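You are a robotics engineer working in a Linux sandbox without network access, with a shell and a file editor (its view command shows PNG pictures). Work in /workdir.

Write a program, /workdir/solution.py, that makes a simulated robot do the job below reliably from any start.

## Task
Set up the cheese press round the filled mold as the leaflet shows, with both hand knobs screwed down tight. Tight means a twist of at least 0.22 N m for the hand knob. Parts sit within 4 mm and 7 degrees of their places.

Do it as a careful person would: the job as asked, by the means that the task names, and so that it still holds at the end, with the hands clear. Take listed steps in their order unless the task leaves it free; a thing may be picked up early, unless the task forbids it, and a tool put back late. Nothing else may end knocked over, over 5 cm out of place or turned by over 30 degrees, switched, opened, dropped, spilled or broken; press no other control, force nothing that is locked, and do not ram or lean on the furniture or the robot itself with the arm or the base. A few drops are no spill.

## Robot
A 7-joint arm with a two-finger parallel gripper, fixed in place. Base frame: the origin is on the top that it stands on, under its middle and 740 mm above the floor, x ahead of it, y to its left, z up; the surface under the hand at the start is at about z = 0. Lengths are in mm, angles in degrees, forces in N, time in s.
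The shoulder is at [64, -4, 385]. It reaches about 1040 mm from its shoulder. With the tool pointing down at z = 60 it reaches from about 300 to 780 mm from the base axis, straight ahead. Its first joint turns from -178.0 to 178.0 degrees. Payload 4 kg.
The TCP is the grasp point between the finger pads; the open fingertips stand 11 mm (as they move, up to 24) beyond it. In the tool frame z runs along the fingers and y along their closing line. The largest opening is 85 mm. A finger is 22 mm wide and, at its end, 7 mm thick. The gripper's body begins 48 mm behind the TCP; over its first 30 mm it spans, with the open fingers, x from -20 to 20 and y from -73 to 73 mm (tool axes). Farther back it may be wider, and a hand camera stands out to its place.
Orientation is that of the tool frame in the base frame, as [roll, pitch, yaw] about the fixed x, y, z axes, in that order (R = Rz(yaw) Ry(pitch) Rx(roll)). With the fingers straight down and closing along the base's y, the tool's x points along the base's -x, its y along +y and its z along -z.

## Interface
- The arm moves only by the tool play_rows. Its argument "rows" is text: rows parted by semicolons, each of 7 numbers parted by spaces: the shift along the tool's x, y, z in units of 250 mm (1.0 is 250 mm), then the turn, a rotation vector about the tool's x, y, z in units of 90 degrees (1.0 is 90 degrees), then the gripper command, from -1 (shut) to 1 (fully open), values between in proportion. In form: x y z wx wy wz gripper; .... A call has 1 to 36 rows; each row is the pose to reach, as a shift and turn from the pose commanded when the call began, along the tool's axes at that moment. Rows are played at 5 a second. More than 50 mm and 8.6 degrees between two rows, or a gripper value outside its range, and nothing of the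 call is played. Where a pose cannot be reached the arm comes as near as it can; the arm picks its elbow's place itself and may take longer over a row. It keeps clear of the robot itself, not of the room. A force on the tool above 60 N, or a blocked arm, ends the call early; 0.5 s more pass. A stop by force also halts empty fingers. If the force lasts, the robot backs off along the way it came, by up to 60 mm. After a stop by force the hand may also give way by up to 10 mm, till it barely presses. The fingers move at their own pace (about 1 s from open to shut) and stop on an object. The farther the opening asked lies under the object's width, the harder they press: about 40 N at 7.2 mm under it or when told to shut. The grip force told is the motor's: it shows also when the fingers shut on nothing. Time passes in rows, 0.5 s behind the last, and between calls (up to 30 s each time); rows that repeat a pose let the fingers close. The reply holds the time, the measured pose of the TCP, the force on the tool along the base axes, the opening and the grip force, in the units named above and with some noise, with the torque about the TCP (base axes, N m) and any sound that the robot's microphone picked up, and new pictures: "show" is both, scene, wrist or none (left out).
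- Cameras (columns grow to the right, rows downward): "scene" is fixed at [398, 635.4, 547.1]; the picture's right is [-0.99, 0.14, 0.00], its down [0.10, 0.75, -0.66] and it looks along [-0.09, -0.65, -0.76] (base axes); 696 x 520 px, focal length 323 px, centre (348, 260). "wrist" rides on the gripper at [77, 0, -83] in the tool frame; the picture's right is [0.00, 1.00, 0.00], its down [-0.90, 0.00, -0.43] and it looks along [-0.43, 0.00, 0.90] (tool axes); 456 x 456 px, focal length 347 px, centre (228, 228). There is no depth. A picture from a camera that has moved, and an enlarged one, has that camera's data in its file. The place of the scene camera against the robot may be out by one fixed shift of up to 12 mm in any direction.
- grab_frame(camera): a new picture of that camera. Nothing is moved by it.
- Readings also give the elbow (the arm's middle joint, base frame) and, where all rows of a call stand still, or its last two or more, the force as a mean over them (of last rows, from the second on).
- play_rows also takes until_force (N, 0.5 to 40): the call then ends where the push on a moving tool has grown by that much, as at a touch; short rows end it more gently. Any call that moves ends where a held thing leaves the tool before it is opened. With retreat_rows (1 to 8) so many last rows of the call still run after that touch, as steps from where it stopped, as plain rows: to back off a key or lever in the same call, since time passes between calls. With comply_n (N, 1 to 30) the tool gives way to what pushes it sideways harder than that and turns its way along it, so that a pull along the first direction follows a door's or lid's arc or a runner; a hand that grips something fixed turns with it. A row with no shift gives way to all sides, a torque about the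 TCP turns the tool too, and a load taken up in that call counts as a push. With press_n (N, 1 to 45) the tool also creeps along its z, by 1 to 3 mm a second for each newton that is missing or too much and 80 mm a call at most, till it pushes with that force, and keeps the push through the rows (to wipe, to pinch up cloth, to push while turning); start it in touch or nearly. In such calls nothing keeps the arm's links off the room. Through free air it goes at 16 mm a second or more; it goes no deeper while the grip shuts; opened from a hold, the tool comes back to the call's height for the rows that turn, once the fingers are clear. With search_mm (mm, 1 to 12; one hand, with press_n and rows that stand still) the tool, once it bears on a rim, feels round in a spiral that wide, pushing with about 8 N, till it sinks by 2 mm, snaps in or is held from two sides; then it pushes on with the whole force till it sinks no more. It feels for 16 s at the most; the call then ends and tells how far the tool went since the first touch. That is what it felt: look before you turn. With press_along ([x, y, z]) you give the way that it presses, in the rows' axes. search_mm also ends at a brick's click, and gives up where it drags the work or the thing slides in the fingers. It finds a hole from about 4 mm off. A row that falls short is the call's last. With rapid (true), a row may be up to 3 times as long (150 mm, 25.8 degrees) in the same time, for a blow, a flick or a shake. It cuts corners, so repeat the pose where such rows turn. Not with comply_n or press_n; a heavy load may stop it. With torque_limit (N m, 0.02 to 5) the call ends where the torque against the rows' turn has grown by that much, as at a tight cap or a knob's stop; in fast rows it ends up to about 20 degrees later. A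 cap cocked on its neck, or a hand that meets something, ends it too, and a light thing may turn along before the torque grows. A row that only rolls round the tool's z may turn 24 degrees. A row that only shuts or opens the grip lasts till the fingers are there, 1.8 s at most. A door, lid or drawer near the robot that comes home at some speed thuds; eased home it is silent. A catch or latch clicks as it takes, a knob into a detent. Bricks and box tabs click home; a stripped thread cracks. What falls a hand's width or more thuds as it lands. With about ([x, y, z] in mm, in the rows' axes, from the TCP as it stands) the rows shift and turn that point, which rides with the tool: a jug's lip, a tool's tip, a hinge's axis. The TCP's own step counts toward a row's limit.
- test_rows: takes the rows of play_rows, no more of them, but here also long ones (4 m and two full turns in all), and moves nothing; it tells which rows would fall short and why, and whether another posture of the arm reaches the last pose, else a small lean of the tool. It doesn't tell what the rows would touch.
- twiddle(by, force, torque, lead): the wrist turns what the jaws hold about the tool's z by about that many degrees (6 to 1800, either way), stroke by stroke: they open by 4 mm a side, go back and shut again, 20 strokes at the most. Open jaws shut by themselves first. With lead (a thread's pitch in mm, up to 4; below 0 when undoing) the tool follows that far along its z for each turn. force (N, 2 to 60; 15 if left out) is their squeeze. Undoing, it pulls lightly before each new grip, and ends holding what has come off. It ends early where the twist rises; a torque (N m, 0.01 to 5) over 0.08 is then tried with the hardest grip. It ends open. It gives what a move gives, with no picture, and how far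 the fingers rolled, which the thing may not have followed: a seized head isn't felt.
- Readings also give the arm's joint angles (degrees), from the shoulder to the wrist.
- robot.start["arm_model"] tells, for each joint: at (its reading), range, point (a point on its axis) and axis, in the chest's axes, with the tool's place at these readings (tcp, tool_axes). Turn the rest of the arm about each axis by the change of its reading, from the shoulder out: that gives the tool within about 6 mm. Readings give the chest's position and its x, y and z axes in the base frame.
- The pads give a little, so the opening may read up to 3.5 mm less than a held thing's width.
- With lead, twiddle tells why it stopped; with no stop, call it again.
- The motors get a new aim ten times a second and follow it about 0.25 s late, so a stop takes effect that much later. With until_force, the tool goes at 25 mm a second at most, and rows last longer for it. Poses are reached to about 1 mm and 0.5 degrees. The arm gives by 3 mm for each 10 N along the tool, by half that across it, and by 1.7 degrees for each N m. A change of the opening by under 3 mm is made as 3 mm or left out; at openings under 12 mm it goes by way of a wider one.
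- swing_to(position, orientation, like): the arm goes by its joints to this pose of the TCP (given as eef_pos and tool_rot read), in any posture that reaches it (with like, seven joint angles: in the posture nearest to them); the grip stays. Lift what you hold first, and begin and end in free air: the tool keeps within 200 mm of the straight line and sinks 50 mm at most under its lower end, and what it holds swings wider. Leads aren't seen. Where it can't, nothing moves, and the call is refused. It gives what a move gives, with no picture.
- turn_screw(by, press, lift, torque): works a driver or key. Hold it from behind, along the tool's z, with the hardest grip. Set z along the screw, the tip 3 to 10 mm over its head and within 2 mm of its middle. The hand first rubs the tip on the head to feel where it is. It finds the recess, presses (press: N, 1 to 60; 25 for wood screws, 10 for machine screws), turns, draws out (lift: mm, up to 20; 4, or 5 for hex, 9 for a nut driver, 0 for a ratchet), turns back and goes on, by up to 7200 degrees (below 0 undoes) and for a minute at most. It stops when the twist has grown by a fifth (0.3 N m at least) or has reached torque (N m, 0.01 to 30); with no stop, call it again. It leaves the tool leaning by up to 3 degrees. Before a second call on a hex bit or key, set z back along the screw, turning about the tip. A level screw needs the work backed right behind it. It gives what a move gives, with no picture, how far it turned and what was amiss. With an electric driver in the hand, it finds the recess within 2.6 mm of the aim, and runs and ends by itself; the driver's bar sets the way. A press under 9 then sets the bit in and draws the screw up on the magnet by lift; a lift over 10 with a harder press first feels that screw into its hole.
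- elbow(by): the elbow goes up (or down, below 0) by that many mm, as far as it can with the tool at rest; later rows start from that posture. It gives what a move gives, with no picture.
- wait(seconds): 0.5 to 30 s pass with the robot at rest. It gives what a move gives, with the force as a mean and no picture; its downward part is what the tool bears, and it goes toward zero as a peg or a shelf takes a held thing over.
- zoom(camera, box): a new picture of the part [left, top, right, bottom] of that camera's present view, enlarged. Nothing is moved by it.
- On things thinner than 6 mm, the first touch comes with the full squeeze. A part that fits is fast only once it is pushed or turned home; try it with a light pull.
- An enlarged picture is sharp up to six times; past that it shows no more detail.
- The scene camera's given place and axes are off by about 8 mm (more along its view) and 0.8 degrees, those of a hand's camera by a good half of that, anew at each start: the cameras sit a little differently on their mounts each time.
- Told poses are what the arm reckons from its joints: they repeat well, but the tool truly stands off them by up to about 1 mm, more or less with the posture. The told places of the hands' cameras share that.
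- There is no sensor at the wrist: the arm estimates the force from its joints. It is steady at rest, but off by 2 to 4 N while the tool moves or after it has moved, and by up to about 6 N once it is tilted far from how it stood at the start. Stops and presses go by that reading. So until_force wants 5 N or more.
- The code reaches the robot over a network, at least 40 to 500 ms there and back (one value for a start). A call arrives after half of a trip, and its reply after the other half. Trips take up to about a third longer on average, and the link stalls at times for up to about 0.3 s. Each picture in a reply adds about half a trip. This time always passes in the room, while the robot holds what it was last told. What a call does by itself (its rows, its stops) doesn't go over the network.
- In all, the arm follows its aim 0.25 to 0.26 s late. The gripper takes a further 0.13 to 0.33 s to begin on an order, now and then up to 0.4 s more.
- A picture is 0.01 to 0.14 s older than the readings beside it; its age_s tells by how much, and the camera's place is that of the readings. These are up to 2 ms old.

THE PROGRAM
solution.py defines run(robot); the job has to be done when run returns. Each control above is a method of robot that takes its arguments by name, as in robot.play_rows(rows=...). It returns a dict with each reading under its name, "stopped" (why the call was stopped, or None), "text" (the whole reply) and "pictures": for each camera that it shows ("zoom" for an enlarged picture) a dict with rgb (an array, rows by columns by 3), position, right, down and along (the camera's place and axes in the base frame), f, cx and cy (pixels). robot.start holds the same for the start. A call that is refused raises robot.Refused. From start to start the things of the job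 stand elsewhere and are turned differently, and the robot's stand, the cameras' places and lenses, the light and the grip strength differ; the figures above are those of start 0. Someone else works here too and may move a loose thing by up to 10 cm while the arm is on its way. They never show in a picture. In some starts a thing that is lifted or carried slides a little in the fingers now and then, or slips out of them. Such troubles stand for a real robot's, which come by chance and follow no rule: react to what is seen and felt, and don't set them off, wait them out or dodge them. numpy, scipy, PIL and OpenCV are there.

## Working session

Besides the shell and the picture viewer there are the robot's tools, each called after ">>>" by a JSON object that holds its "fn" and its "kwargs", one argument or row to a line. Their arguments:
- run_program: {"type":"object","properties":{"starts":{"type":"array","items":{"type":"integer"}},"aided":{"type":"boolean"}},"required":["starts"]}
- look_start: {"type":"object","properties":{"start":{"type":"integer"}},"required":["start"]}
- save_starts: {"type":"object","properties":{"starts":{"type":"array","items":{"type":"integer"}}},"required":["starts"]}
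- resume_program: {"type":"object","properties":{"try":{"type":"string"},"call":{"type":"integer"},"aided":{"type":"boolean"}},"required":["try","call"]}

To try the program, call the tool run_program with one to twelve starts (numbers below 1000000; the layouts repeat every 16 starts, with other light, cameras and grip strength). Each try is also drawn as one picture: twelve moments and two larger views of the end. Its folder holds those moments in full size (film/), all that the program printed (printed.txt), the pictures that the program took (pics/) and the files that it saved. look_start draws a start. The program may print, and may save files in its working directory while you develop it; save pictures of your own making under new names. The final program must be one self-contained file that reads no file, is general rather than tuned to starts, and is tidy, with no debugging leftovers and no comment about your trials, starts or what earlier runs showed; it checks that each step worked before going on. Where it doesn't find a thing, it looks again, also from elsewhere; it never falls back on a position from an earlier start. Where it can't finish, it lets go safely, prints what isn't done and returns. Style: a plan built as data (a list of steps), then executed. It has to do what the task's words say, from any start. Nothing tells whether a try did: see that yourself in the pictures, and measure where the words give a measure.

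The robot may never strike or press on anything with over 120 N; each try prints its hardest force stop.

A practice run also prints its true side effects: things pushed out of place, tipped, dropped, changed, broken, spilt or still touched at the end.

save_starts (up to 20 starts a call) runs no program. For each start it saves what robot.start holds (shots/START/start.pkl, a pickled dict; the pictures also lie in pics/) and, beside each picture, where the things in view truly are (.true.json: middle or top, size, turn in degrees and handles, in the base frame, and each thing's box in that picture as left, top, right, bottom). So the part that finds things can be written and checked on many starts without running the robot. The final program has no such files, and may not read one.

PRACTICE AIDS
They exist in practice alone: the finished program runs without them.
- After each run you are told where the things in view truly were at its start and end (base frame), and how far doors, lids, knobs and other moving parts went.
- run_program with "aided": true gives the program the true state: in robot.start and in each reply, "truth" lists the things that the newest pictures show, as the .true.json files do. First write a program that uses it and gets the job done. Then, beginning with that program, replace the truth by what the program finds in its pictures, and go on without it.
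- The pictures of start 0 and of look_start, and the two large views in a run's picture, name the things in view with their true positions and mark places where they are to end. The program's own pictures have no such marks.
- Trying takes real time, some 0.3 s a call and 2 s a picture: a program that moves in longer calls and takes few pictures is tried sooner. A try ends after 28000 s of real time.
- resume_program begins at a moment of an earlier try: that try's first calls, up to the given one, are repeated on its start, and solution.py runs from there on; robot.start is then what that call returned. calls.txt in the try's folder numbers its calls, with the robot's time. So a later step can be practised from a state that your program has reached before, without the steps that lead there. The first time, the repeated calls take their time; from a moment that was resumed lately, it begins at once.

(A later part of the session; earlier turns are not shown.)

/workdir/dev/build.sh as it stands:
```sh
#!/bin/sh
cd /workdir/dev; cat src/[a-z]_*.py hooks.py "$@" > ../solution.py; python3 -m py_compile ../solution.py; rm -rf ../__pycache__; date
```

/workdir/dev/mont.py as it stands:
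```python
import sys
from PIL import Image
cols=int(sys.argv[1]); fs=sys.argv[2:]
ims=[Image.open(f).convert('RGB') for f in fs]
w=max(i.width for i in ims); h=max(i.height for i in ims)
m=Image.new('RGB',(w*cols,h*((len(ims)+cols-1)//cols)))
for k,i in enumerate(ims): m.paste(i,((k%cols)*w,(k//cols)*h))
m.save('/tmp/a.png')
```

>>> {"fn": "run_program", "kwargs": {
  "starts": [140,141,142,143,144,145,146,147,148,149,150,151]
}}

```text
start 140: the program ran to its end; ended at 837 s after 285 calls; force stops 0; side effects: none; picture: runs/025_start140/film.png
truly, at the start (base frame, mm): whey pan middle [55.0, 340.0, 10.0], turned -78.0 degrees; filled cheese mold middle [315.0, 444.0, 39.0], turned -34.0 degrees; follower middle [508.0, 83.0, 19.0], turned 106.0 degrees; pusher block middle [393.0, -8.0, 23.0], turned -149.0 degrees; pressure bar middle [681.0, -95.0, 9.0], turned 153.0 degrees; press spring middle [666.0, 47.0, 17.0], turned 68.0 degrees; thrust collar middle [502.0, -49.0, 6.0], turned -120.0 degrees; press spring middle [581.0, 181.0, 17.0], turned 42.0 degrees; thrust collar middle [347.0, -169.0, 6.0], turned 130.0 degrees; hand knob middle [-43.0, 456.0, 12.0], turned 77.0 degrees; hand knob middle [160.0, 528.0, 12.0], turned 139.0 degrees; cheese press leaflet middle [741.0, 217.0, 133.0], turned -45.0 degrees; cheese press base middle [305.0, 204.0, 108.0], turned -45.0 degrees
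truly, at the end (base frame, mm): whey pan middle [305.0, 204.0, 43.0], turned 134.0 degrees; filled cheese mold middle [305.0, 204.0, 76.0], turned -132.0 degrees; follower middle [305.0, 204.0, 106.0], turned 114.0 degrees; pusher block middle [306.0, 204.0, 121.0], turned -148.0 degrees; pressure bar middle [306.0, 204.0, 153.0], turned 135.0 degrees; press spring middle [370.0, 140.0, 179.0], turned 67.0 degrees; thrust collar middle [369.0, 140.0, 202.0], turned -165.0 degrees; hand knob middle [242.0, 267.0, 219.0], turned 63.0 degrees; hand knob middle [369.0, 140.0, 219.0], turned -23.0 degrees; cheese press base middle [305.0, 204.0, 108.0], turned -45.0 degrees
The cheese press is set up and both hand knobs are tight.

start 141: the program ran to its end; ended at 920 s after 343 calls; force stops 0; side effects: none; picture: runs/025_start141/film.png
truly, at the start (base frame, mm): whey pan middle [504.0, 423.0, 10.0], turned -149.0 degrees; filled cheese mold middle [735.0, 126.0, 39.0], turned -60.0 degrees; follower middle [305.0, 167.0, 19.0], turned -130.0 degrees; pusher block middle [168.0, -32.0, 23.0], turned 128.0 degrees; pressure bar middle [383.0, -135.0, 9.0], turned 61.0 degrees; press spring middle [168.0, 201.0, 17.0], turned -167.0 degrees; thrust collar middle [303.0, -52.0, 6.0], turned 179.0 degrees; press spring middle [598.0, 40.0, 17.0], turned -168.0 degrees; thrust collar middle [532.0, -42.0, 6.0], turned -130.0 degrees; hand knob middle [912.0, 445.0, 12.0], turned -135.0 degrees; hand knob middle [699.0, 334.0, 12.0], turned -5.0 degrees; cheese press leaflet middle [563.0, -267.0, 133.0], turned -135.0 degrees; cheese press base middle [557.0, 189.0, 108.0], turned -135.0 degrees
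truly, at the end (base frame, mm): whey pan middle [556.0, 189.0, 43.0], turned -132.0 degrees; filled cheese mold middle [556.0, 190.0, 76.0], turned -30.0 degrees; follower middle [557.0, 189.0, 106.0], turned -167.0 degrees; pusher block middle [557.0, 189.0, 121.0], turned 143.0 degrees; pressure bar middle [557.0, 190.0, 153.0], turned 45.0 degrees; press spring middle [619.0, 253.0, 180.0], turned -177.0 degrees; thrust collar middle [620.0, 253.0, 202.0], turned -135.0 degrees; press spring middle [493.0, 127.0, 179.0], turned -164.0 degrees; thrust collar middle [493.0, 126.0, 202.0], turned -110.0 degrees; hand knob middle [620.0, 253.0, 219.0], turned -79.0 degrees; hand knob middle [493.0, 126.0, 219.0], turned -175.0 degrees; cheese press base middle [557.0, 190.0, 108.0], turned -135.0 degrees
The cheese press is set up and both hand knobs are tight.

start 142: the program ran to its end; ended at 183 s after 115 calls; force stops 0; side effects: none; picture: runs/025_start142/film.png
truly, at the start (base frame, mm): whey pan middle [227.0, 532.0, 10.0], turned 52.0 degrees; filled cheese mold middle [396.0, 507.0, 39.0], turned 13.0 degrees; follower middle [470.0, 91.0, 19.0], turned -122.0 degrees; pusher block middle [731.0, 239.0, 23.0], turned -135.0 degrees; pressure bar middle [621.0, 442.0, 9.0], turned -178.0 degrees; press spring middle [578.0, 310.0, 17.0], turned -21.0 degrees; thrust collar middle [659.0, 98.0, 6.0], turned 92.0 degrees; press spring middle [841.0, 264.0, 17.0], turned 172.0 degrees; thrust collar middle [687.0, 49.0, 6.0], turned 75.0 degrees; hand knob middle [22.0, 234.0, 12.0], turned -151.0 degrees; hand knob middle [60.0, 380.0, 12.0], turned 55.0 degrees; cheese press base middle [422.0, 310.0, 108.0], turned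 0.0 degrees
truly, at the end (base frame, mm): whey pan middle [-97.0, 553.0, 10.0], turned 104.0 degrees; filled cheese mold middle [396.0, 507.0, 39.0], turned 13.0 degrees; follower middle [470.0, 91.0, 19.0], turned -122.0 degrees; pusher block middle [731.0, 239.0, 23.0], turned -135.0 degrees; pressure bar middle [621.0, 442.0, 9.0], turned -178.0 degrees; press spring middle [578.0, 310.0, 17.0], turned -21.0 degrees; thrust collar middle [659.0, 98.0, 6.0], turned 92.0 degrees; press spring middle [841.0, 264.0, 17.0], turned 172.0 degrees; thrust collar middle [687.0, 49.0, 6.0], turned 75.0 degrees; hand knob middle [22.0, 234.0, 12.0], turned -151.0 degrees; hand knob middle [60.0, 380.0, 12.0], turned 55.0 degrees
Not done: whey pan between the pins; filled mold in the pan; follower on the curd; pusher block on the follower; pressure bar over both rods; spring on the first rod; spring on the second rod; thrust collar on the first rod; thrust collar on the second rod; hand knob screwed onto the first rod; hand knob screwed onto the second rod; both hand knobs tight.

start 143: the program ran to its end; ended at 995 s after 304 calls; force stops 0; side effects: none; picture: runs/025_start143/film.png
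truly, at the start (base frame, mm): whey pan middle [52.0, 295.0, 10.0], turned -26.0 degrees; filled cheese mold middle [190.0, 576.0, 39.0], turned -53.0 degrees; follower middle [356.0, -32.0, 19.0], turned 46.0 degrees; pusher block middle [172.0, 8.0, 23.0], turned 56.0 degrees; pressure bar middle [402.0, -181.0, 9.0], turned 19.0 degrees; press spring middle [439.0, 42.0, 17.0], turned 6.0 degrees; thrust collar middle [417.0, 279.0, 6.0], turned 123.0 degrees; press spring middle [625.0, 36.0, 17.0], turned 28.0 degrees; thrust collar middle [514.0, 136.0, 6.0], turned -64.0 degrees; hand knob middle [119.0, 499.0, 12.0], turned 135.0 degrees; hand knob middle [150.0, 382.0, 12.0], turned -91.0 degrees; cheese press leaflet middle [743.0, 227.0, 133.0], turned -46.0 degrees; cheese press base middle [305.0, 204.0, 108.0], turned -45.0 degrees
truly, at the end (base frame, mm): whey pan middle [306.0, 204.0, 43.0], turned -168.0 degrees; filled cheese mold middle [305.0, 203.0, 75.0], turned -166.0 degrees; follower middle [305.0, 204.0, 105.0], turned 68.0 degrees; pusher block middle [306.0, 204.0, 121.0], turned 41.0 degrees; pressure bar middle [305.0, 204.0, 153.0], turned -45.0 degrees; press spring middle [241.0, 266.0, 179.0], turned 59.0 degrees; thrust collar middle [370.0, 140.0, 202.0], turned 114.0 degrees; press spring middle [368.0, 140.0, 179.0], turned 61.0 degrees; thrust collar middle [242.0, 267.0, 202.0], turned -18.0 degrees; hand knob middle [242.0, 267.0, 219.0], turned 34.0 degrees; hand knob middle [369.0, 140.0, 219.0], turned 122.0 degrees; cheese press base middle [306.0, 204.0, 108.0], turned -45.0 degrees
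The cheese press is set up and both hand knobs are tight.

start 144: the program ran to its end; ended at 872 s after 289 calls; force stops 0; side effects: none; picture: runs/025_start144/film.png
truly, at the start (base frame, mm): whey pan middle [131.0, 309.0, 10.0], turned 7.0 degrees; filled cheese mold middle [-65.0, 380.0, 39.0], turned -105.0 degrees; follower middle [464.0, 148.0, 19.0], turned 159.0 degrees; pusher block middle [691.0, 122.0, 23.0], turned -43.0 degrees; pressure bar middle [712.0, 418.0, 9.0], turned -166.0 degrees; press spring middle [569.0, 490.0, 17.0], turned 154.0 degrees; thrust collar middle [435.0, 481.0, 6.0], turned -13.0 degrees; press spring middle [548.0, 62.0, 17.0], turned -52.0 degrees; thrust collar middle [627.0, 211.0, 6.0], turned -150.0 degrees; hand knob middle [193.0, 568.0, 12.0], turned -84.0 degrees; hand knob middle [282.0, 541.0, 12.0], turned 30.0 degrees; cheese press base middle [372.0, 360.0, 108.0], turned 0.0 degrees
truly, at the end (base frame, mm): whey pan middle [372.0, 359.0, 43.0], turned -56.0 degrees; filled cheese mold middle [371.0, 359.0, 76.0], turned 150.0 degrees; follower middle [371.0, 359.0, 105.0], turned -178.0 degrees; pusher block middle [371.0, 360.0, 121.0], turned -4.0 degrees; pressure bar middle [372.0, 360.0, 153.0], turned -180.0 degrees; press spring middle [461.0, 359.0, 179.0], turned 153.0 degrees; thrust collar middle [462.0, 360.0, 202.0], turned -52.0 degrees; press spring middle [282.0, 359.0, 180.0], turned -2.0 degrees; thrust collar middle [282.0, 361.0, 202.0], turned -112.0 degrees; hand knob middle [462.0, 360.0, 218.0], turned 109.0 degrees; hand knob middle [282.0, 360.0, 219.0], turned 83.0 degrees; cheese press base middle [372.0, 360.0, 108.0], turned 0.0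 degrees
The cheese press is set up and both hand knobs are tight.

start 145: the program ran to its end; ended at 904 s after 343 calls; force stops 0; side effects: none; picture: runs/025_start145/film.png
truly, at the start (base frame, mm): whey pan middle [169.0, 586.0, 10.0], turned -99.0 degrees; filled cheese mold middle [538.0, 499.0, 39.0], turned 25.0 degrees; follower middle [138.0, 293.0, 19.0], turned -116.0 degrees; pusher block middle [298.0, 47.0, 23.0], turned -134.0 degrees; pressure bar middle [475.0, 172.0, 9.0], turned 76.0 degrees; press spring middle [208.0, 483.0, 17.0], turned -178.0 degrees; thrust collar middle [411.0, -72.0, 6.0], turned -4.0 degrees; press spring middle [504.0, 312.0, 17.0], turned 142.0 degrees; thrust collar middle [353.0, 172.0, 6.0], turned 82.0 degrees; hand knob middle [388.0, 621.0, 12.0], turned -1.0 degrees; hand knob middle [304.0, 740.0, 12.0], turned -78.0 degrees; cheese press base middle [360.0, 428.0, 108.0], turned -90.0 degrees
truly, at the end (base frame, mm): whey pan middle [360.0, 429.0, 43.0], turned -90.0 degrees; filled cheese mold middle [359.0, 428.0, 75.0], turned 62.0 degrees; follower middle [359.0, 428.0, 105.0], turned -146.0 degrees; pusher block middle [359.0, 428.0, 121.0], turned -96.0 degrees; pressure bar middle [360.0, 428.0, 153.0], turned 90.0 degrees; press spring middle [358.0, 337.0, 179.0], turned 150.0 degrees; hand knob middle [360.0, 338.0, 219.0], turned -105.0 degrees; hand knob middle [360.0, 518.0, 219.0], turned -165.0 degrees; cheese press base middle [360.0, 428.0, 108.0], turned -90.0 degrees
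The cheese press is set up and both hand knobs are tight.

start 146: the program ran to its end; ended at 847 s after 295 calls; force stops 0; side effects: none; picture: runs/025_start146/film.png
truly, at the start (base frame, mm): whey pan middle [91.0, 406.0, 10.0], turned -51.0 degrees; filled cheese mold middle [225.0, 623.0, 39.0], turned -47.0 degrees; follower middle [359.0, -80.0, 19.0], turned -28.0 degrees; pusher block middle [259.0, 40.0, 23.0], turned 81.0 degrees; pressure bar middle [418.0, 304.0, 9.0], turned 120.0 degrees; press spring middle [175.0, 86.0, 17.0], turned 138.0 degrees; thrust collar middle [549.0, -33.0, 6.0], turned -136.0 degrees; press spring middle [528.0, 118.0, 17.0], turned 19.0 degrees; thrust collar middle [697.0, 56.0, 6.0], turned -96.0 degrees; hand knob middle [276.0, 453.0, 12.0], turned -119.0 degrees; hand knob middle [68.0, 599.0, 12.0], turned -154.0 degrees; cheese press leaflet middle [731.0, 227.0, 133.0], turned -44.0 degrees; cheese press base middle [305.0, 204.0, 108.0], turned -45.0 degrees
truly, at the end (base frame, mm): whey pan middle [305.0, 202.0, 43.0], turned -165.0 degrees; filled cheese mold middle [305.0, 204.0, 76.0], turned -160.0 degrees; follower middle [304.0, 204.0, 106.0], turned 32.0 degrees; pusher block middle [304.0, 203.0, 121.0], turned 67.0 degrees; pressure bar middle [304.0, 203.0, 153.0], turned -45.0 degrees; press spring middle [369.0, 139.0, 180.0], turned 164.0 degrees; thrust collar middle [369.0, 139.0, 202.0], turned -147.0 degrees; press spring middle [240.0, 267.0, 179.0], turned 60.0 degrees; thrust collar middle [241.0, 267.0, 202.0], turned -37.0 degrees; hand knob middle [242.0, 267.0, 219.0], turned 112.0 degrees; hand knob middle [369.0, 140.0, 219.0], turned -166.0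 degrees; cheese press base middle [305.0, 204.0, 108.0], turned -45.0 degrees
The cheese press is set up and both hand knobs are tight.

start 147: the program ran to its end; ended at 887 s after 307 calls; force stops 0; side effects: none; picture: runs/025_start147/film.png
truly, at the start (base frame, mm): whey pan middle [229.0, 255.0, 10.0], turned -103.0 degrees; filled cheese mold middle [490.0, 306.0, 39.0], turned 81.0 degrees; follower middle [103.0, -254.0, 19.0], turned -109.0 degrees; pusher block middle [295.0, -182.0, 23.0], turned 127.0 degrees; pressure bar middle [422.0, -319.0, 9.0], turned 65.0 degrees; press spring middle [492.0, -61.0, 17.0], turned -133.0 degrees; thrust collar middle [219.0, -232.0, 6.0], turned 130.0 degrees; press spring middle [554.0, -165.0, 17.0], turned 99.0 degrees; thrust collar middle [276.0, -275.0, 6.0], turned -34.0 degrees; hand knob middle [353.0, 303.0, 12.0], turned -120.0 degrees; hand knob middle [296.0, 416.0, 12.0], turned 84.0 degrees; cheese press leaflet middle [690.0, -290.0, 133.0], turned -89.0 degrees; cheese press base middle [360.0, 28.0, 108.0], turned -90.0 degrees
truly, at the end (base frame, mm): whey pan middle [360.0, 29.0, 42.0], turned -85.0 degrees; filled cheese mold middle [359.0, 28.0, 75.0], turned 127.0 degrees; follower middle [360.0, 28.0, 105.0], turned 4.0 degrees; pusher block middle [360.0, 28.0, 121.0], turned -150.0 degrees; pressure bar middle [360.0, 28.0, 153.0], turned -90.0 degrees; press spring middle [360.0, 118.0, 179.0], turned -111.0 degrees; thrust collar middle [361.0, 118.0, 202.0], turned -163.0 degrees; press spring middle [361.0, -62.0, 179.0], turned 129.0 degrees; thrust collar middle [361.0, -62.0, 202.0], turned 2.0 degrees; hand knob middle [360.0, 118.0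, 219.0], turned 149.0 degrees; hand knob middle [360.0, -62.0, 219.0], turned -109.0 degrees; cheese press base middle [360.0, 28.0, 108.0], turned -90.0 degrees
The cheese press is set up and both hand knobs are tight.

start 148: the program ran to its end; ended at 928 s after 300 calls; force stops 0; side effects: none; picture: runs/025_start148/film.png
truly, at the start (base frame, mm): whey pan middle [370.0, 146.0, 10.0], turned 123.0 degrees; filled cheese mold middle [631.0, 149.0, 39.0], turned -176.0 degrees; follower middle [428.0, -191.0, 19.0], turned -95.0 degrees; pusher block middle [563.0, -247.0, 23.0], turned 54.0 degrees; pressure bar middle [775.0, -227.0, 9.0], turned -135.0 degrees; press spring middle [893.0, -271.0, 17.0], turned -103.0 degrees; press spring middle [720.0, -86.0, 17.0], turned 91.0 degrees; thrust collar middle [648.0, -127.0, 6.0], turned 163.0 degrees; hand knob middle [311.0, 272.0, 12.0], turned 97.0 degrees; hand knob middle [151.0, 273.0, 12.0], turned 98.0 degrees; cheese press base middle [518.0, -8.0, 108.0], turned -45.0 degrees
truly, at the end (base frame, mm): whey pan middle [518.0, -8.0, 43.0], turned 11.0 degrees; filled cheese mold middle [518.0, -9.0, 76.0], turned 132.0 degrees; follower middle [518.0, -9.0, 105.0], turned -65.0 degrees; pusher block middle [519.0, -8.0, 121.0], turned 76.0 degrees; pressure bar middle [519.0, -9.0, 153.0], turned 135.0 degrees; press spring middle [582.0, -72.0, 179.0], turned -91.0 degrees; press spring middle [454.0, 54.0, 180.0], turned 117.0 degrees; thrust collar middle [455.0, 55.0, 202.0], turned 177.0 degrees; hand knob middle [581.0, -72.0, 218.0], turned -112.0 degrees; hand knob middle [454.0, 55.0, 219.0], turned 75.0 degrees; cheese press base middle [518.0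, -8.0, 108.0], turned -45.0 degrees
The cheese press is set up and both hand knobs are tight.

start 149: the program ran to its end; ended at 862 s after 291 calls; force stops 0; side effects: none; picture: runs/025_start149/film.png
truly, at the start (base frame, mm): whey pan middle [214.0, 275.0, 10.0], turned -61.0 degrees; filled cheese mold middle [583.0, 56.0, 39.0], turned 25.0 degrees; follower middle [167.0, -230.0, 19.0], turned 151.0 degrees; pusher block middle [331.0, -197.0, 23.0], turned 64.0 degrees; pressure bar middle [470.0, -304.0, 9.0], turned -91.0 degrees; press spring middle [401.0, -177.0, 17.0], turned -105.0 degrees; thrust collar middle [396.0, -281.0, 6.0], turned 156.0 degrees; press spring middle [329.0, -270.0, 17.0], turned -121.0 degrees; thrust collar middle [529.0, -87.0, 6.0], turned 42.0 degrees; hand knob middle [351.0, 434.0, 12.0], turned 168.0 degrees; hand knob middle [440.0, 407.0, 12.0], turned -150.0 degrees; cheese press base middle [360.0, 28.0, 108.0], turned -90.0 degrees
truly, at the end (base frame, mm): whey pan middle [361.0, 28.0, 43.0], turned -29.0 degrees; filled cheese mold middle [360.0, 28.0, 75.0], turned 93.0 degrees; follower middle [360.0, 28.0, 105.0], turned -111.0 degrees; pusher block middle [361.0, 28.0, 121.0], turned 150.0 degrees; pressure bar middle [360.0, 28.0, 153.0], turned 90.0 degrees; press spring middle [360.0, -62.0, 179.0], turned -87.0 degrees; thrust collar middle [361.0, 119.0, 202.0], turned -151.0 degrees; press spring middle [360.0, 118.0, 179.0], turned -56.0 degrees; thrust collar middle [361.0, -62.0, 202.0], turned 59.0 degrees; hand knob middle [360.0, -62.0, 219.0], turned -45.0 degrees; hand knob middle [360.0, 118.0, 219.0], turned 164.0 degrees; cheese press base middle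 [360.0, 28.0, 108.0], turned -90.0 degrees
The cheese press is set up and both hand knobs are tight.

start 150: the program ran to its end; ended at 918 s after 322 calls; force stops 0; side effects: none; picture: runs/025_start150/film.png
truly, at the start (base frame, mm): whey pan middle [332.0, 558.0, 10.0], turned -105.0 degrees; filled cheese mold middle [444.0, 731.0, 39.0], turned -115.0 degrees; follower middle [304.0, 124.0, 19.0], turned 101.0 degrees; pusher block middle [216.0, -28.0, 23.0], turned -17.0 degrees; pressure bar middle [395.0, 6.0, 9.0], turned -164.0 degrees; press spring middle [409.0, 142.0, 17.0], turned 45.0 degrees; thrust collar middle [233.0, 339.0, 6.0], turned -36.0 degrees; press spring middle [463.0, 108.0, 17.0], turned -13.0 degrees; thrust collar middle [314.0, -133.0, 6.0], turned -98.0 degrees; hand knob middle [495.0, 461.0, 12.0], turned 85.0 degrees; hand knob middle [297.0, 695.0, 12.0], turned -135.0 degrees; cheese press base middle [360.0, 328.0, 108.0], turned -90.0 degrees
truly, at the end (base frame, mm): whey pan middle [360.0, 328.0, 43.0], turned -89.0 degrees; filled cheese mold middle [360.0, 328.0, 76.0], turned -71.0 degrees; follower middle [360.0, 327.0, 106.0], turned 116.0 degrees; pusher block middle [360.0, 327.0, 121.0], turned 36.0 degrees; pressure bar middle [360.0, 328.0, 153.0], turned -90.0 degrees; press spring middle [361.0, 237.0, 179.0], turned 97.0 degrees; thrust collar middle [361.0, 239.0, 202.0], turned -149.0 degrees; hand knob middle [360.0, 418.0, 219.0], turned 147.0 degrees; hand knob middle [360.0, 238.0, 219.0], turned 61.0 degrees; cheese press base middle [360.0, 328.0, 108.0], turned -90.0 degrees
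The cheese press is set up and both hand knobs are tight.

start 151: the program ran to its end; ended at 1056 s after 348 calls; force stops 0; side effects: none; picture: runs/025_start151/film.png
truly, at the start (base frame, mm): whey pan middle [127.0, 385.0, 10.0], turned -143.0 degrees; filled cheese mold middle [338.0, 446.0, 39.0], turned -137.0 degrees; follower middle [368.0, -225.0, 19.0], turned 175.0 degrees; pusher block middle [714.0, -204.0, 23.0], turned -123.0 degrees; pressure bar middle [684.0, -20.0, 9.0], turned 177.0 degrees; press spring middle [563.0, 231.0, 17.0], turned -145.0 degrees; thrust collar middle [567.0, -95.0, 6.0], turned -136.0 degrees; press spring middle [561.0, 26.0, 17.0], turned -62.0 degrees; thrust collar middle [780.0, -125.0, 6.0], turned -78.0 degrees; hand knob middle [346.0, 295.0, 12.0], turned -130.0 degrees; hand knob middle [459.0, 305.0, 12.0], turned -151.0 degrees; cheese press base middle [412.0, 98.0, 108.0], turned -45.0 degrees; cheese press leaflet middle [853.0, 114.0, 133.0], turned -45.0 degrees
truly, at the end (base frame, mm): whey pan middle [411.0, 97.0, 43.0], turned 75.0 degrees; filled cheese mold middle [410.0, 98.0, 75.0], turned 126.0 degrees; follower middle [410.0, 98.0, 105.0], turned -132.0 degrees; pusher block middle [410.0, 98.0, 121.0], turned -107.0 degrees; pressure bar middle [411.0, 97.0, 153.0], turned 135.0 degrees; press spring middle [348.0, 161.0, 179.0], turned -139.0 degrees; thrust collar middle [475.0, 33.0, 202.0], turned -131.0 degrees; press spring middle [474.0, 32.0, 179.0], turned -5.0 degrees; thrust collar middle [348.0, 161.0, 202.0], turned -43.0 degrees; hand knob middle [348.0, 161.0, 219.0], turned 157.0 degrees; hand knob middle [475.0, 34.0, 219.0], turned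 -17.0 degrees; cheese press base middle [411.0, 98.0, 108.0], turned -45.0 degrees
The cheese press is set up and both hand knobs are tight.
```

View /workdir/runs/025_start142/film.png

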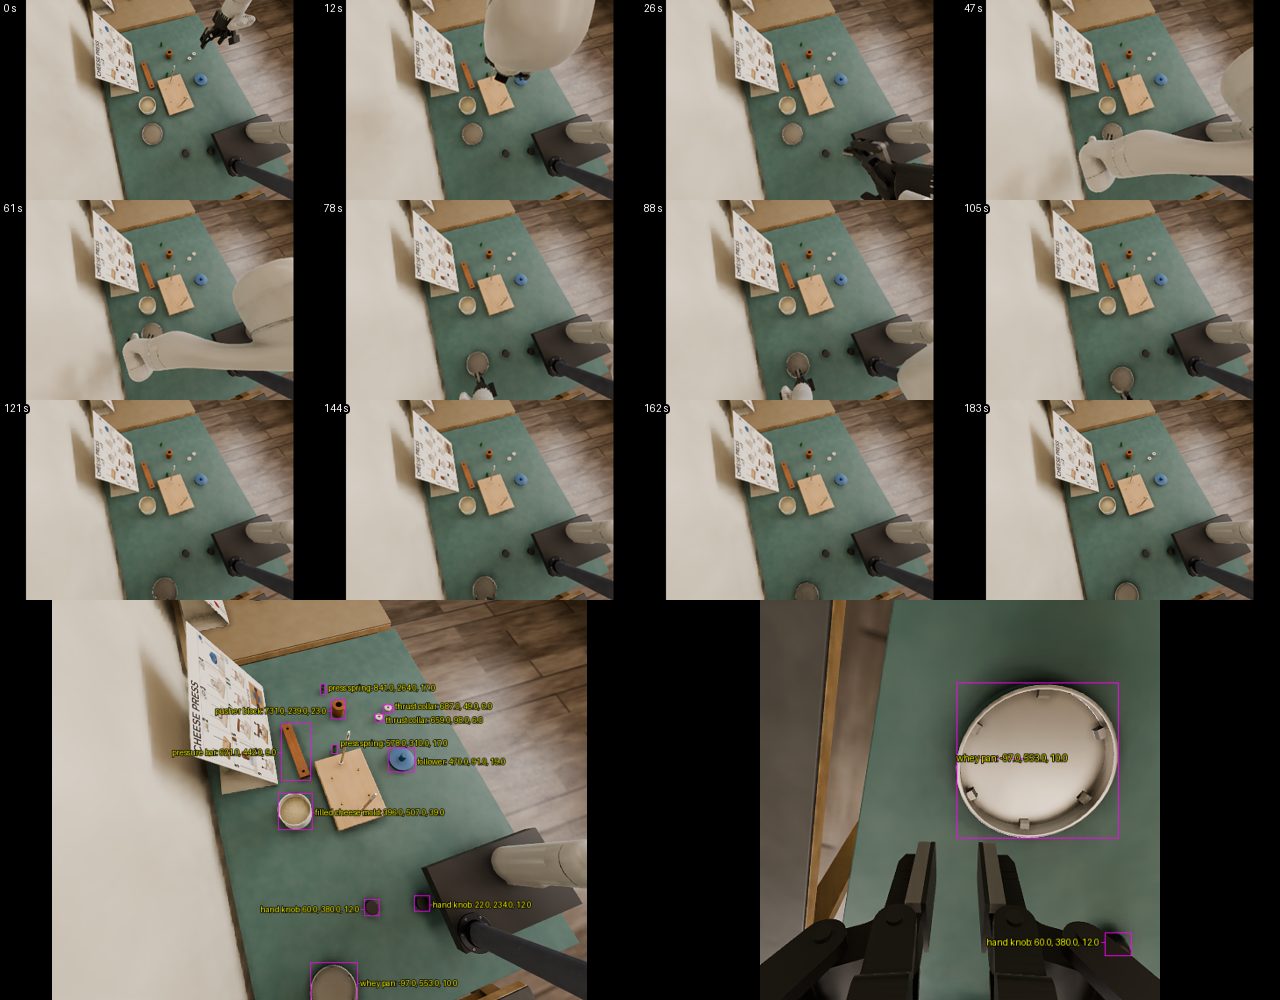

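```bash
cd /workdir/runs/025_start142; ls; ls pics | head -80; cut -c1-170 calls.txt | sed -n 1,120p
```

```text
calls.txt
film
film.png
pics
printed.txt
solution.py
000_scene.json
000_scene.png
000_wrist.json
000_wrist.png
001_scene.json
001_scene.png
005_wrist.json
005_wrist.png
008_wrist.json
008_wrist.png
012_wrist.json
012_wrist.png
016_wrist.json
016_wrist.png
019_wrist.json
019_wrist.png
023_wrist.json
023_wrist.png
027_wrist.json
027_wrist.png
031_wrist.json
031_wrist.png
035_wrist.json
035_wrist.png
038_wrist.json
038_wrist.png
042_wrist.json
042_wrist.png
052_wrist.json
052_wrist.png
061_wrist.json
061_wrist.png
064_wrist.json
064_wrist.png
075_wrist.json
075_wrist.png
084_wrist.json
084_wrist.png
087_wrist.json
087_wrist.png
096_wrist.json
096_wrist.png
104_wrist.json
104_wrist.png
108_wrist.json
108_wrist.png
116_wrist.json
116_wrist.png
124_wrist.json
124_wrist.png
128_wrist.json
128_wrist.png
1 0.1 s grab_frame
2 1.5 s test_rows
3 7.0 s play_rows
4 7.1 s grab_frame
5 7.7 s test_rows
6 11.8 s play_rows
7 11.9 s grab_frame
8 12.2 s test_rows
9 15.0 s play_rows
10 15.1 s grab_frame
11 15.4 s test_rows
12 18.8 s play_rows
13 19.0 s grab_frame
14 19.2 s test_rows
15 22.3 s play_rows
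16 22.4 s grab_frame
17 23.0 s test_rows
18 26.4 s play_rows
19 26.6 s grab_frame
20 26.8 s test_rows
21 31.5 s play_rows
22 31.6 s grab_frame
23 34.3 s test_rows
24 37.5 s play_rows
25 37.7 s grab_frame
26 40.1 s test_rows
27 46.8 s play_rows
28 46.9 s grab_frame
29 47.4 s test_rows
30 49.8 s play_rows
31 49.9 s grab_frame
32 51.3 s play_rows
33 54.7 s play_rows
34 54.9 s grab_frame
35 56.0 s play_rows
36 57.6 s play_rows
37 59.5 s play_rows
38 61.1 s wait
39 62.8 s wait
40 63.1 s test_rows
41 67.2 s play_rows
42 67.3 s grab_frame
43 68.4 s play_rows
44 72.3 s play_rows
45 73.9 s play_rows
46 76.0 s play_rows
47 76.2 s test_rows
48 77.8 s play_rows
49 77.9 s grab_frame
50 79.2 s play_rows
51 82.7 s play_rows
52 82.8 s grab_frame
53 84.6 s play_rows
54 86.4 s play_rows
55 88.1 s wait
56 89.6 s elbow
57 91.3 s wait
58 91.6 s test_rows
59 95.0 s play_rows
60 95.2 s grab_frame
61 96.3 s play_rows
62 100.1 s play_rows
63 101.5 s play_rows
64 103.6 s play_rows
65 103.8 s test_rows
66 105.4 s play_rows
67 105.5 s grab_frame
68 106.9 s play_rows
69 110.3 s play_rows
70 110.5 s grab_frame
71 112.2 s play_rows
72 114.1 s play_rows
73 115.7 s wait
74 117.4 s wait
75 117.7 s test_rows
76 120.7 s play_rows
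77 120.8 s grab_frame
78 122.0 s play_rows
79 125.8 s play_rows
80 127.4 s play_rows
81 129.4 s play_rows
82 129.6 s test_rows
83 131.3 s play_rows
84 131.4 s grab_frame
85 132.7 s play_rows
86 136.2 s play_rows
87 136.3 s grab_frame
88 138.1 s play_rows
89 139.9 s play_rows
90 141.6 s wait
91 143.2 s wait
92 143.5 s test_rows
93 146.6 s play_rows
94 146.7 s grab_frame
95 147.8 s play_rows
96 151.5 s play_rows
97 152.9 s play_rows
98 155.0 s play_rows
99 155.2 s test_rows
100 156.8 s play_rows
101 157.0 s grab_frame
102 158.4 s play_rows
103 161.8 s play_rows
104 161.9 s grab_frame
105 163.7 s play_rows
106 165.5 s play_rows
107 167.2 s wait
108 168.8 s wait
109 169.1 s test_rows
110 171.6 s play_rows
111 172.6 s play_rows
112 176.2 s play_rows
113 178.1 s play_rows
114 180.1 s play_rows
115 183.4 s play_rows
```

```bash
cd /workdir/dev; cat hooks.py; cat t_stuck.py; sh build.sh
```

```text
# ---- development hooks
import pickle as _pk, time as _time, traceback as _tb
from PIL import Image as _Im
np.set_printoptions(precision=2, suppress=True, linewidth=220)
_D = dict(n=0, t=0, calls=0, rec=[], log=open('calls.log', 'w'))
_N = open('notes.log', 'w')
def note(*a):
    print('[%.0f c%d p%d]' % (_D['t'], _D['calls'], _D['n']), *[round(float(x), 2) if isinstance(x, (float, np.floating)) else x for x in a], file=_N, flush=True)
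class _Spy:
    def __init__(s, r): s._r = r; s.start = r.start; s.Refused = r.Refused
    def __getattr__(s, n):
        def f(**k):
            try: r = getattr(s._r, n)(**k)
            except s.Refused as e: note('REFUSED', n, str(e)[:200]); raise
            _D['calls'] += 1; _D['t'] = r.get('time', _D['t'])
            extra = [l for l in r['text'].split('\n') if l.split(':')[0] not in ('time','eef_pos','tool_rot','contact_force','ft_torque','gripper_width','finger_force','joint angles','elbow','chest position','chest axes',"joints allow a turn about the tool's z of")]
            print(_D['calls'], n, {a: (b if a != 'rows' else b.count(';') + 1) for a, b in k.items()}, *[r.get(x) for x in ('time','eef_pos','tool_rot','contact_force','ft_torque','gripper_width','finger_force','joint angles')], extra, file=_D['log'], flush=True)
            if n == 'play_rows' and [e for e in extra if 'as much as was asked' not in e and 'mean force' not in e]: note('   !', [e[:130] for e in extra])
            if n == 'test_rows' and 'every row' not in r['text']: note('   test', r['text'][r['text'].find('('):][:130])
            for c, p in r['pictures'].items(): _D['n'] += 1; _D['pic'] = p; _D['truth'] = r.get('truth')
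            return r
        return f
_look = Worker.look
def _spy_look(self, *a, **k):
    v = _look(self, *a, **k); v.n = _D['n']; v.raw = _D['pic']['rgb']; v.ov = v.raw.copy()
    import sys
    _D['rec'].append(dict(n=v.n, camera=v.camera, truth=_D.get('truth'), pic={a: b for a, b in _D['pic'].items() if a != 'rgb'}, mount=self.mount, tool=v.tool, width=self.arm.width, by=sys._getframe(1).f_code.co_name + '/' + sys._getframe(2).f_code.co_name, board=self.room.board, leaflet=self.room.leaflet, held=self.held and (self.held.kind.name, self.held.pose.copy()), loose=[(t.kind.name, t.pose.copy()) for t in self.room.loose], fitted=[(t.kind.name, t.pose.copy()) for t in self.room.fitted]))
    _D.setdefault('views', []).append(v)
    for old in _D['views'][:-14]: _save(old)
    del _D['views'][:-14]
    return v
def _save(v):
    im = v.ov.copy(); edge = cv2.morphologyEx(np.uint8(v.clear > .5), cv2.MORPH_GRADIENT, np.ones((2, 2), np.uint8)) > 0; im[edge] = (255, 255, 0)
    cv2.putText(im, str(v.n), (8, 24), 0, .7, (255, 255, 255), 2); _Im.fromarray(im).save('v%03d.jpg' % v.n, quality=90)
Worker.look = _spy_look
_fit = fit
def fit(views, edges_of, *a, **k):
    r = _fit(views, edges_of, *a, **k)
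    for v in views:
        if hasattr(v, 'ov'):
            if len(views) > 1: v.ov = v.raw.copy()
            e, px, _ = trace(v, edges_of, r[0], v.camera @ r[1])
            for u in px[e.seen & (sample(v.clear, px) > .5)]: cv2.circle(v.ov, tuple(int(c) for c in u * 16), 13, (255, 0, 255), -1, cv2.LINE_AA, 4)
    if len(views) > 1: note('calib', r[2], origin(r[0]), bearing(r[0][:3, 0]), origin(r[1]), rotation_vector(r[1]))
    return r
_survey = Worker.survey
def _spy_survey(self, step=None):
    _survey(self); r = self.room
    note('survey', r.wall, origin(inverse(r.board) @ r.leaflet), [(t.kind.name[-6:], *origin(t.pose)[:2].round().astype(int).tolist(), round(float(t.score), 2)) for t in r.loose])
Worker.survey = _spy_survey
_co = Worker.carry_out
def _spy_co(self, step):
    T = lambda t: t and (t.kind.name, t.pose, t.score); r = self.room
    _pk.dump(dict(index=PLAN.index(step), arm={k: v for k, v in vars(self.arm).items() if k != 'robot'}, room=dict(vars(r), loose=[T(t) for t in r.loose], fitted=[T(t) for t in r.fitted]), held=T(self.held), rest={k: v for k, v in vars(self).items() if k not in ('robot', 'arm', 'room', 'held', 'overviews', 'grip', 'tumbled')}), open('state%03d.pkl' % _D['calls'], 'wb'))
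    return _co(self, step)
Worker.carry_out = _spy_co
def resumed(robot, file):
    s = _pk.load(open(file, 'rb')); K = {k.name: k for k in PARTS}; T = lambda t: t and Thing(K[t[0]], t[1], t[2])
    w = Worker.__new__(Worker); w.robot = robot; w.arm = Arm.__new__(Arm); vars(w.arm).update(s['arm'], robot=robot); w.room = Room()
    vars(w.room).update(s['room'], loose=[T(t) for t in s['room']['loose']], fitted=[T(t) for t in s['room']['fitted']]); vars(w).update(s['rest'], held=T(s['held']), overviews=[], grip=None, tumbled=set())
    return w, s['index']
_sb = Setback.__init__
def _spy_sb(self, *a): note('SETBACK', *a); _sb(self, *a)
Setback.__init__ = _spy_sb
_run = run
def run(robot):
    t0 = _time.process_time()
    try: _run(_Spy(robot))
    except Exception: print(_tb.format_exc()[-500:]); note('CRASH', _tb.format_exc()[-900:])
    finally:
        for v in _D.get('views', []): _save(v)
        _pk.dump(_D['rec'], open('rec.pkl', 'wb')); note('cpu', _time.process_time() - t0)
import sys,glob,os,pickle
os.chdir('/tmp'); exec(open('/workdir/solution.py').read())
d='/workdir/runs/024_start122'; f=sorted(glob.glob(d+'/state*.pkl'))[-2]; print(f)
class R: 
    class Refused(Exception): pass
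w,i=resumed(R,f); a=w.arm
a.pose=shift([149.8,-259.4,391.9]); a.pose[:3,:3]=Rotation.from_euler('xyz',[-179.9,-14.9,-75.0],degrees=True).as_matrix(); a.aim=a.pose; a.joints=[-13.0,-21.6,38.2,124.0,22.0,60.9,-32.9]; a.width=a.opening=31.4
print(a.polar_now(), w.room.clearance(moved_balls(a.pose,w.balls())), w.room.clearance(a.forearm_balls(a.pose),stand=False), a.reaches(a.pose), w.floor())
for z in range(300,470,20):
    p=shift([0,0,z-391.9])@a.pose; e,wr=a.elbow_and_wrist(p); print(z,w.room.clearance(moved_balls(p,w.balls())).round(),a.reaches(p),np.linalg.norm(wr-a.shoulder).round(),angle_between(wr-e,p[:3,2]).round(), np.hypot(*(wr-a.shoulder)[:2]).round())
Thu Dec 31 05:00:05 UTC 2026
```

>>> {"fn": "run_program", "kwargs": {
  "starts": [142]
}}

```text
start 142: the program ran to its end; ended at 184 s after 115 calls; force stops 0; side effects: none; picture: runs/026_start142/film.png
truly, at the start (base frame, mm): whey pan middle [227.0, 532.0, 10.0], turned 52.0 degrees; filled cheese mold middle [396.0, 507.0, 39.0], turned 13.0 degrees; follower middle [470.0, 91.0, 19.0], turned -122.0 degrees; pusher block middle [731.0, 239.0, 23.0], turned -135.0 degrees; pressure bar middle [621.0, 442.0, 9.0], turned -178.0 degrees; press spring middle [578.0, 310.0, 17.0], turned -21.0 degrees; thrust collar middle [659.0, 98.0, 6.0], turned 92.0 degrees; press spring middle [841.0, 264.0, 17.0], turned 172.0 degrees; thrust collar middle [687.0, 49.0, 6.0], turned 75.0 degrees; hand knob middle [22.0, 234.0, 12.0], turned -151.0 degrees; hand knob middle [60.0, 380.0, 12.0], turned 55.0 degrees; cheese press base middle [422.0, 310.0, 108.0], turned 0.0 degrees
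truly, at the end (base frame, mm): whey pan middle [-97.0, 553.0, 10.0], turned 103.0 degrees; filled cheese mold middle [396.0, 507.0, 39.0], turned 13.0 degrees; follower middle [470.0, 91.0, 19.0], turned -122.0 degrees; pusher block middle [731.0, 239.0, 23.0], turned -135.0 degrees; pressure bar middle [621.0, 442.0, 9.0], turned -178.0 degrees; press spring middle [578.0, 310.0, 17.0], turned -21.0 degrees; thrust collar middle [659.0, 98.0, 6.0], turned 92.0 degrees; press spring middle [841.0, 264.0, 17.0], turned 172.0 degrees; thrust collar middle [687.0, 49.0, 6.0], turned 75.0 degrees; hand knob middle [22.0, 234.0, 12.0], turned -151.0 degrees; hand knob middle [60.0, 380.0, 12.0], turned 55.0 degrees
Not done: whey pan between the pins; filled mold in the pan; follower on the curd; pusher block on the follower; pressure bar over both rods; spring on the first rod; spring on the second rod; thrust collar on the first rod; thrust collar on the second rod; hand knob screwed onto the first rod; hand knob screwed onto the second rod; both hand knobs tight.
```

```bash
cd /workdir/runs/026_start142; sed -n 1,50p notes.log | cut -c1-420; python3 ../../dev/mont.py 4 v00[2-9].jpg v01[0-2].jpg
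```

```text
[0 c0 p0] STEP press base found
[22 c16 p6] calib 0.98 [421.91 310.62  -0.08] -0.75 [ 0.92 -2.44  1.44] [ 0.05 -0.01  0.06]
[22 c16 p6] calib 0.99 [421.84 310.07  -0.05] -0.72 [ 1.6   0.75 -3.  ] [ 0.09 -0.2  -0.04]
[22 c16 p6] calib 0.97 [421.92 310.1   -0.02] -0.35 [-1.13 -0.83 -0.2 ] [-0.1   0.14 -0.37]
[22 c16 p6] STEP parts found
[32 c22 p8] calib 0.48 [405.76 514.51  -0.05] 0.0 [0. 0. 0.] [0. 0. 0.]
[32 c22 p8] calib 0.79 [396.94 507.21  -0.24] 0.0 [0. 0. 0.] [0. 0. 0.]
[32 c22 p8] calib 0.95 [468.29  90.93  -0.72] 0.0 [0. 0. 0.] [0. 0. 0.]
[32 c22 p8] calib 0.96 [730.63 238.18  -0.03] 0.0 [0. 0. 0.] [0. 0. 0.]
[32 c22 p8] calib 0.89 [621.28 441.35  -0.03] 1.2 [0. 0. 0.] [0. 0. 0.]
[32 c22 p8] calib 0.27 [372.47 534.96   0.11] 0.0 [0. 0. 0.] [0. 0. 0.]
[32 c22 p8] calib 0.79 [396.94 507.21  -0.24] 0.0 [0. 0. 0.] [0. 0. 0.]
[32 c22 p8] calib 0.95 [468.29  90.93  -0.72] 0.0 [0. 0. 0.] [0. 0. 0.]
[32 c22 p8] calib 0.89 [621.28 441.35  -0.03] 1.2 [0. 0. 0.] [0. 0. 0.]
[32 c22 p8] calib 0.83 [577.74 310.48   0.32] 0.0 [0. 0. 0.] [0. 0. 0.]
[32 c22 p8] calib 0.83 [227.08 534.05  -0.08] 0.0 [0. 0. 0.] [0. 0. 0.]
[32 c22 p8] calib 0.36 [393.92 521.31   0.02] 0.0 [0. 0. 0.] [0. 0. 0.]
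[32 c22 p8] calib 0.79 [396.94 507.21  -0.25] 0.0 [0. 0. 0.] [0. 0. 0.]
[32 c22 p8] calib 0.95 [468.26  90.93  -0.79] 0.0 [0. 0. 0.] [0. 0. 0.]
[32 c22 p8] calib 0.89 [621.29 441.35  -0.02] 1.2 [0. 0. 0.] [0. 0. 0.]
[32 c22 p8] calib 0.83 [577.74 310.47   0.32] 0.0 [0. 0. 0.] [0. 0. 0.]
[32 c22 p8] calib 0.73 [228.   531.73   0.11] 0.0 [0. 0. 0.] [0. 0. 0.]
[32 c22 p8] calib 0.29 [393.44 530.21   0.02] 0.0 [0. 0. 0.] [0. 0. 0.]
[32 c22 p8] calib 0.79 [396.94 507.21  -0.24] 0.0 [0. 0. 0.] [0. 0. 0.]
[32 c22 p8] calib 0.95 [468.26  90.94  -0.78] 0.0 [0. 0. 0.] [0. 0. 0.]
[32 c22 p8] calib 0.89 [621.28 441.35  -0.03] 1.2 [0. 0. 0.] [0. 0. 0.]
[32 c22 p8] calib 0.73 [227.99 531.72   0.12] 0.0 [0. 0. 0.] [0. 0. 0.]
[32 c22 p8] calib 0.31 [401.64 500.96   0.05] 0.0 [0. 0. 0.] [0. 0. 0.]
[32 c22 p8] calib 0.79 [396.94 507.21  -0.24] 0.0 [0. 0. 0.] [0. 0. 0.]
[32 c22 p8] calib 0.97 [730.63 238.18  -0.02] 0.0 [0. 0. 0.] [0. 0. 0.]
[32 c22 p8] calib 0.89 [621.29 441.35  -0.03] 1.2 [0. 0. 0.] [0. 0. 0.]
[32 c22 p8] calib 0.83 [577.72 310.5    0.32] 0.0 [0. 0. 0.] [0. 0. 0.]
[38 c25 p9] calib 0.48 [405.76 514.51  -0.05] 0.0 [0. 0. 0.] [0. 0. 0.]
[38 c25 p9] calib 0.79 [396.94 507.21  -0.24] 0.0 [0. 0. 0.] [0. 0. 0.]
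[38 c25 p9] calib 0.95 [468.4   91.    -0.64] 0.0 [0. 0. 0.] [0. 0. 0.]
[38 c25 p9] calib 0.96 [730.63 238.18  -0.03] 0.0 [0. 0. 0.] [0. 0. 0.]
[38 c25 p9] calib 0.89 [621.26 441.38   0.03] 1.21 [0. 0. 0.] [0. 0. 0.]
[38 c25 p9] calib 0.27 [372.47 534.96   0.11] 0.0 [0. 0. 0.] [0. 0. 0.]
[38 c25 p9] calib 0.79 [396.94 507.21  -0.24] 0.0 [0. 0. 0.] [0. 0. 0.]
[38 c25 p9] calib 0.95 [468.39  91.    -0.65] 0.0 [0. 0. 0.] [0. 0. 0.]
[38 c25 p9] calib 0.89 [621.26 441.37   0.03] 1.2 [0. 0. 0.] [0. 0. 0.]
[38 c25 p9] calib 0.83 [577.66 310.03   0.09] 0.0 [0. 0. 0.] [0. 0. 0.]
[38 c25 p9] calib 0.95 [658.21  97.42   0.01] 0.0 [0. 0. 0.] [0. 0. 0.]
[38 c25 p9] calib 0.83 [227.08 534.05  -0.08] 0.0 [0. 0. 0.] [0. 0. 0.]
[38 c25 p9] calib 0.36 [393.92 521.31   0.02] 0.0 [0. 0. 0.] [0. 0. 0.]
[38 c25 p9] calib 0.79 [396.94 507.21  -0.25] 0.0 [0. 0. 0.] [0. 0. 0.]
[38 c25 p9] calib 0.95 [468.34  90.98  -0.76] 0.0 [0. 0. 0.] [0. 0. 0.]
[38 c25 p9] calib 0.89 [621.26 441.38   0.02] 1.2 [0. 0. 0.] [0. 0. 0.]
[38 c25 p9] calib 0.73 [228.   531.73   0.11] 0.0 [0. 0. 0.] [0. 0. 0.]
[38 c25 p9] calib 0.29 [393.44 530.21   0.02] 0.0 [0. 0. 0.] [0. 0. 0.]
```

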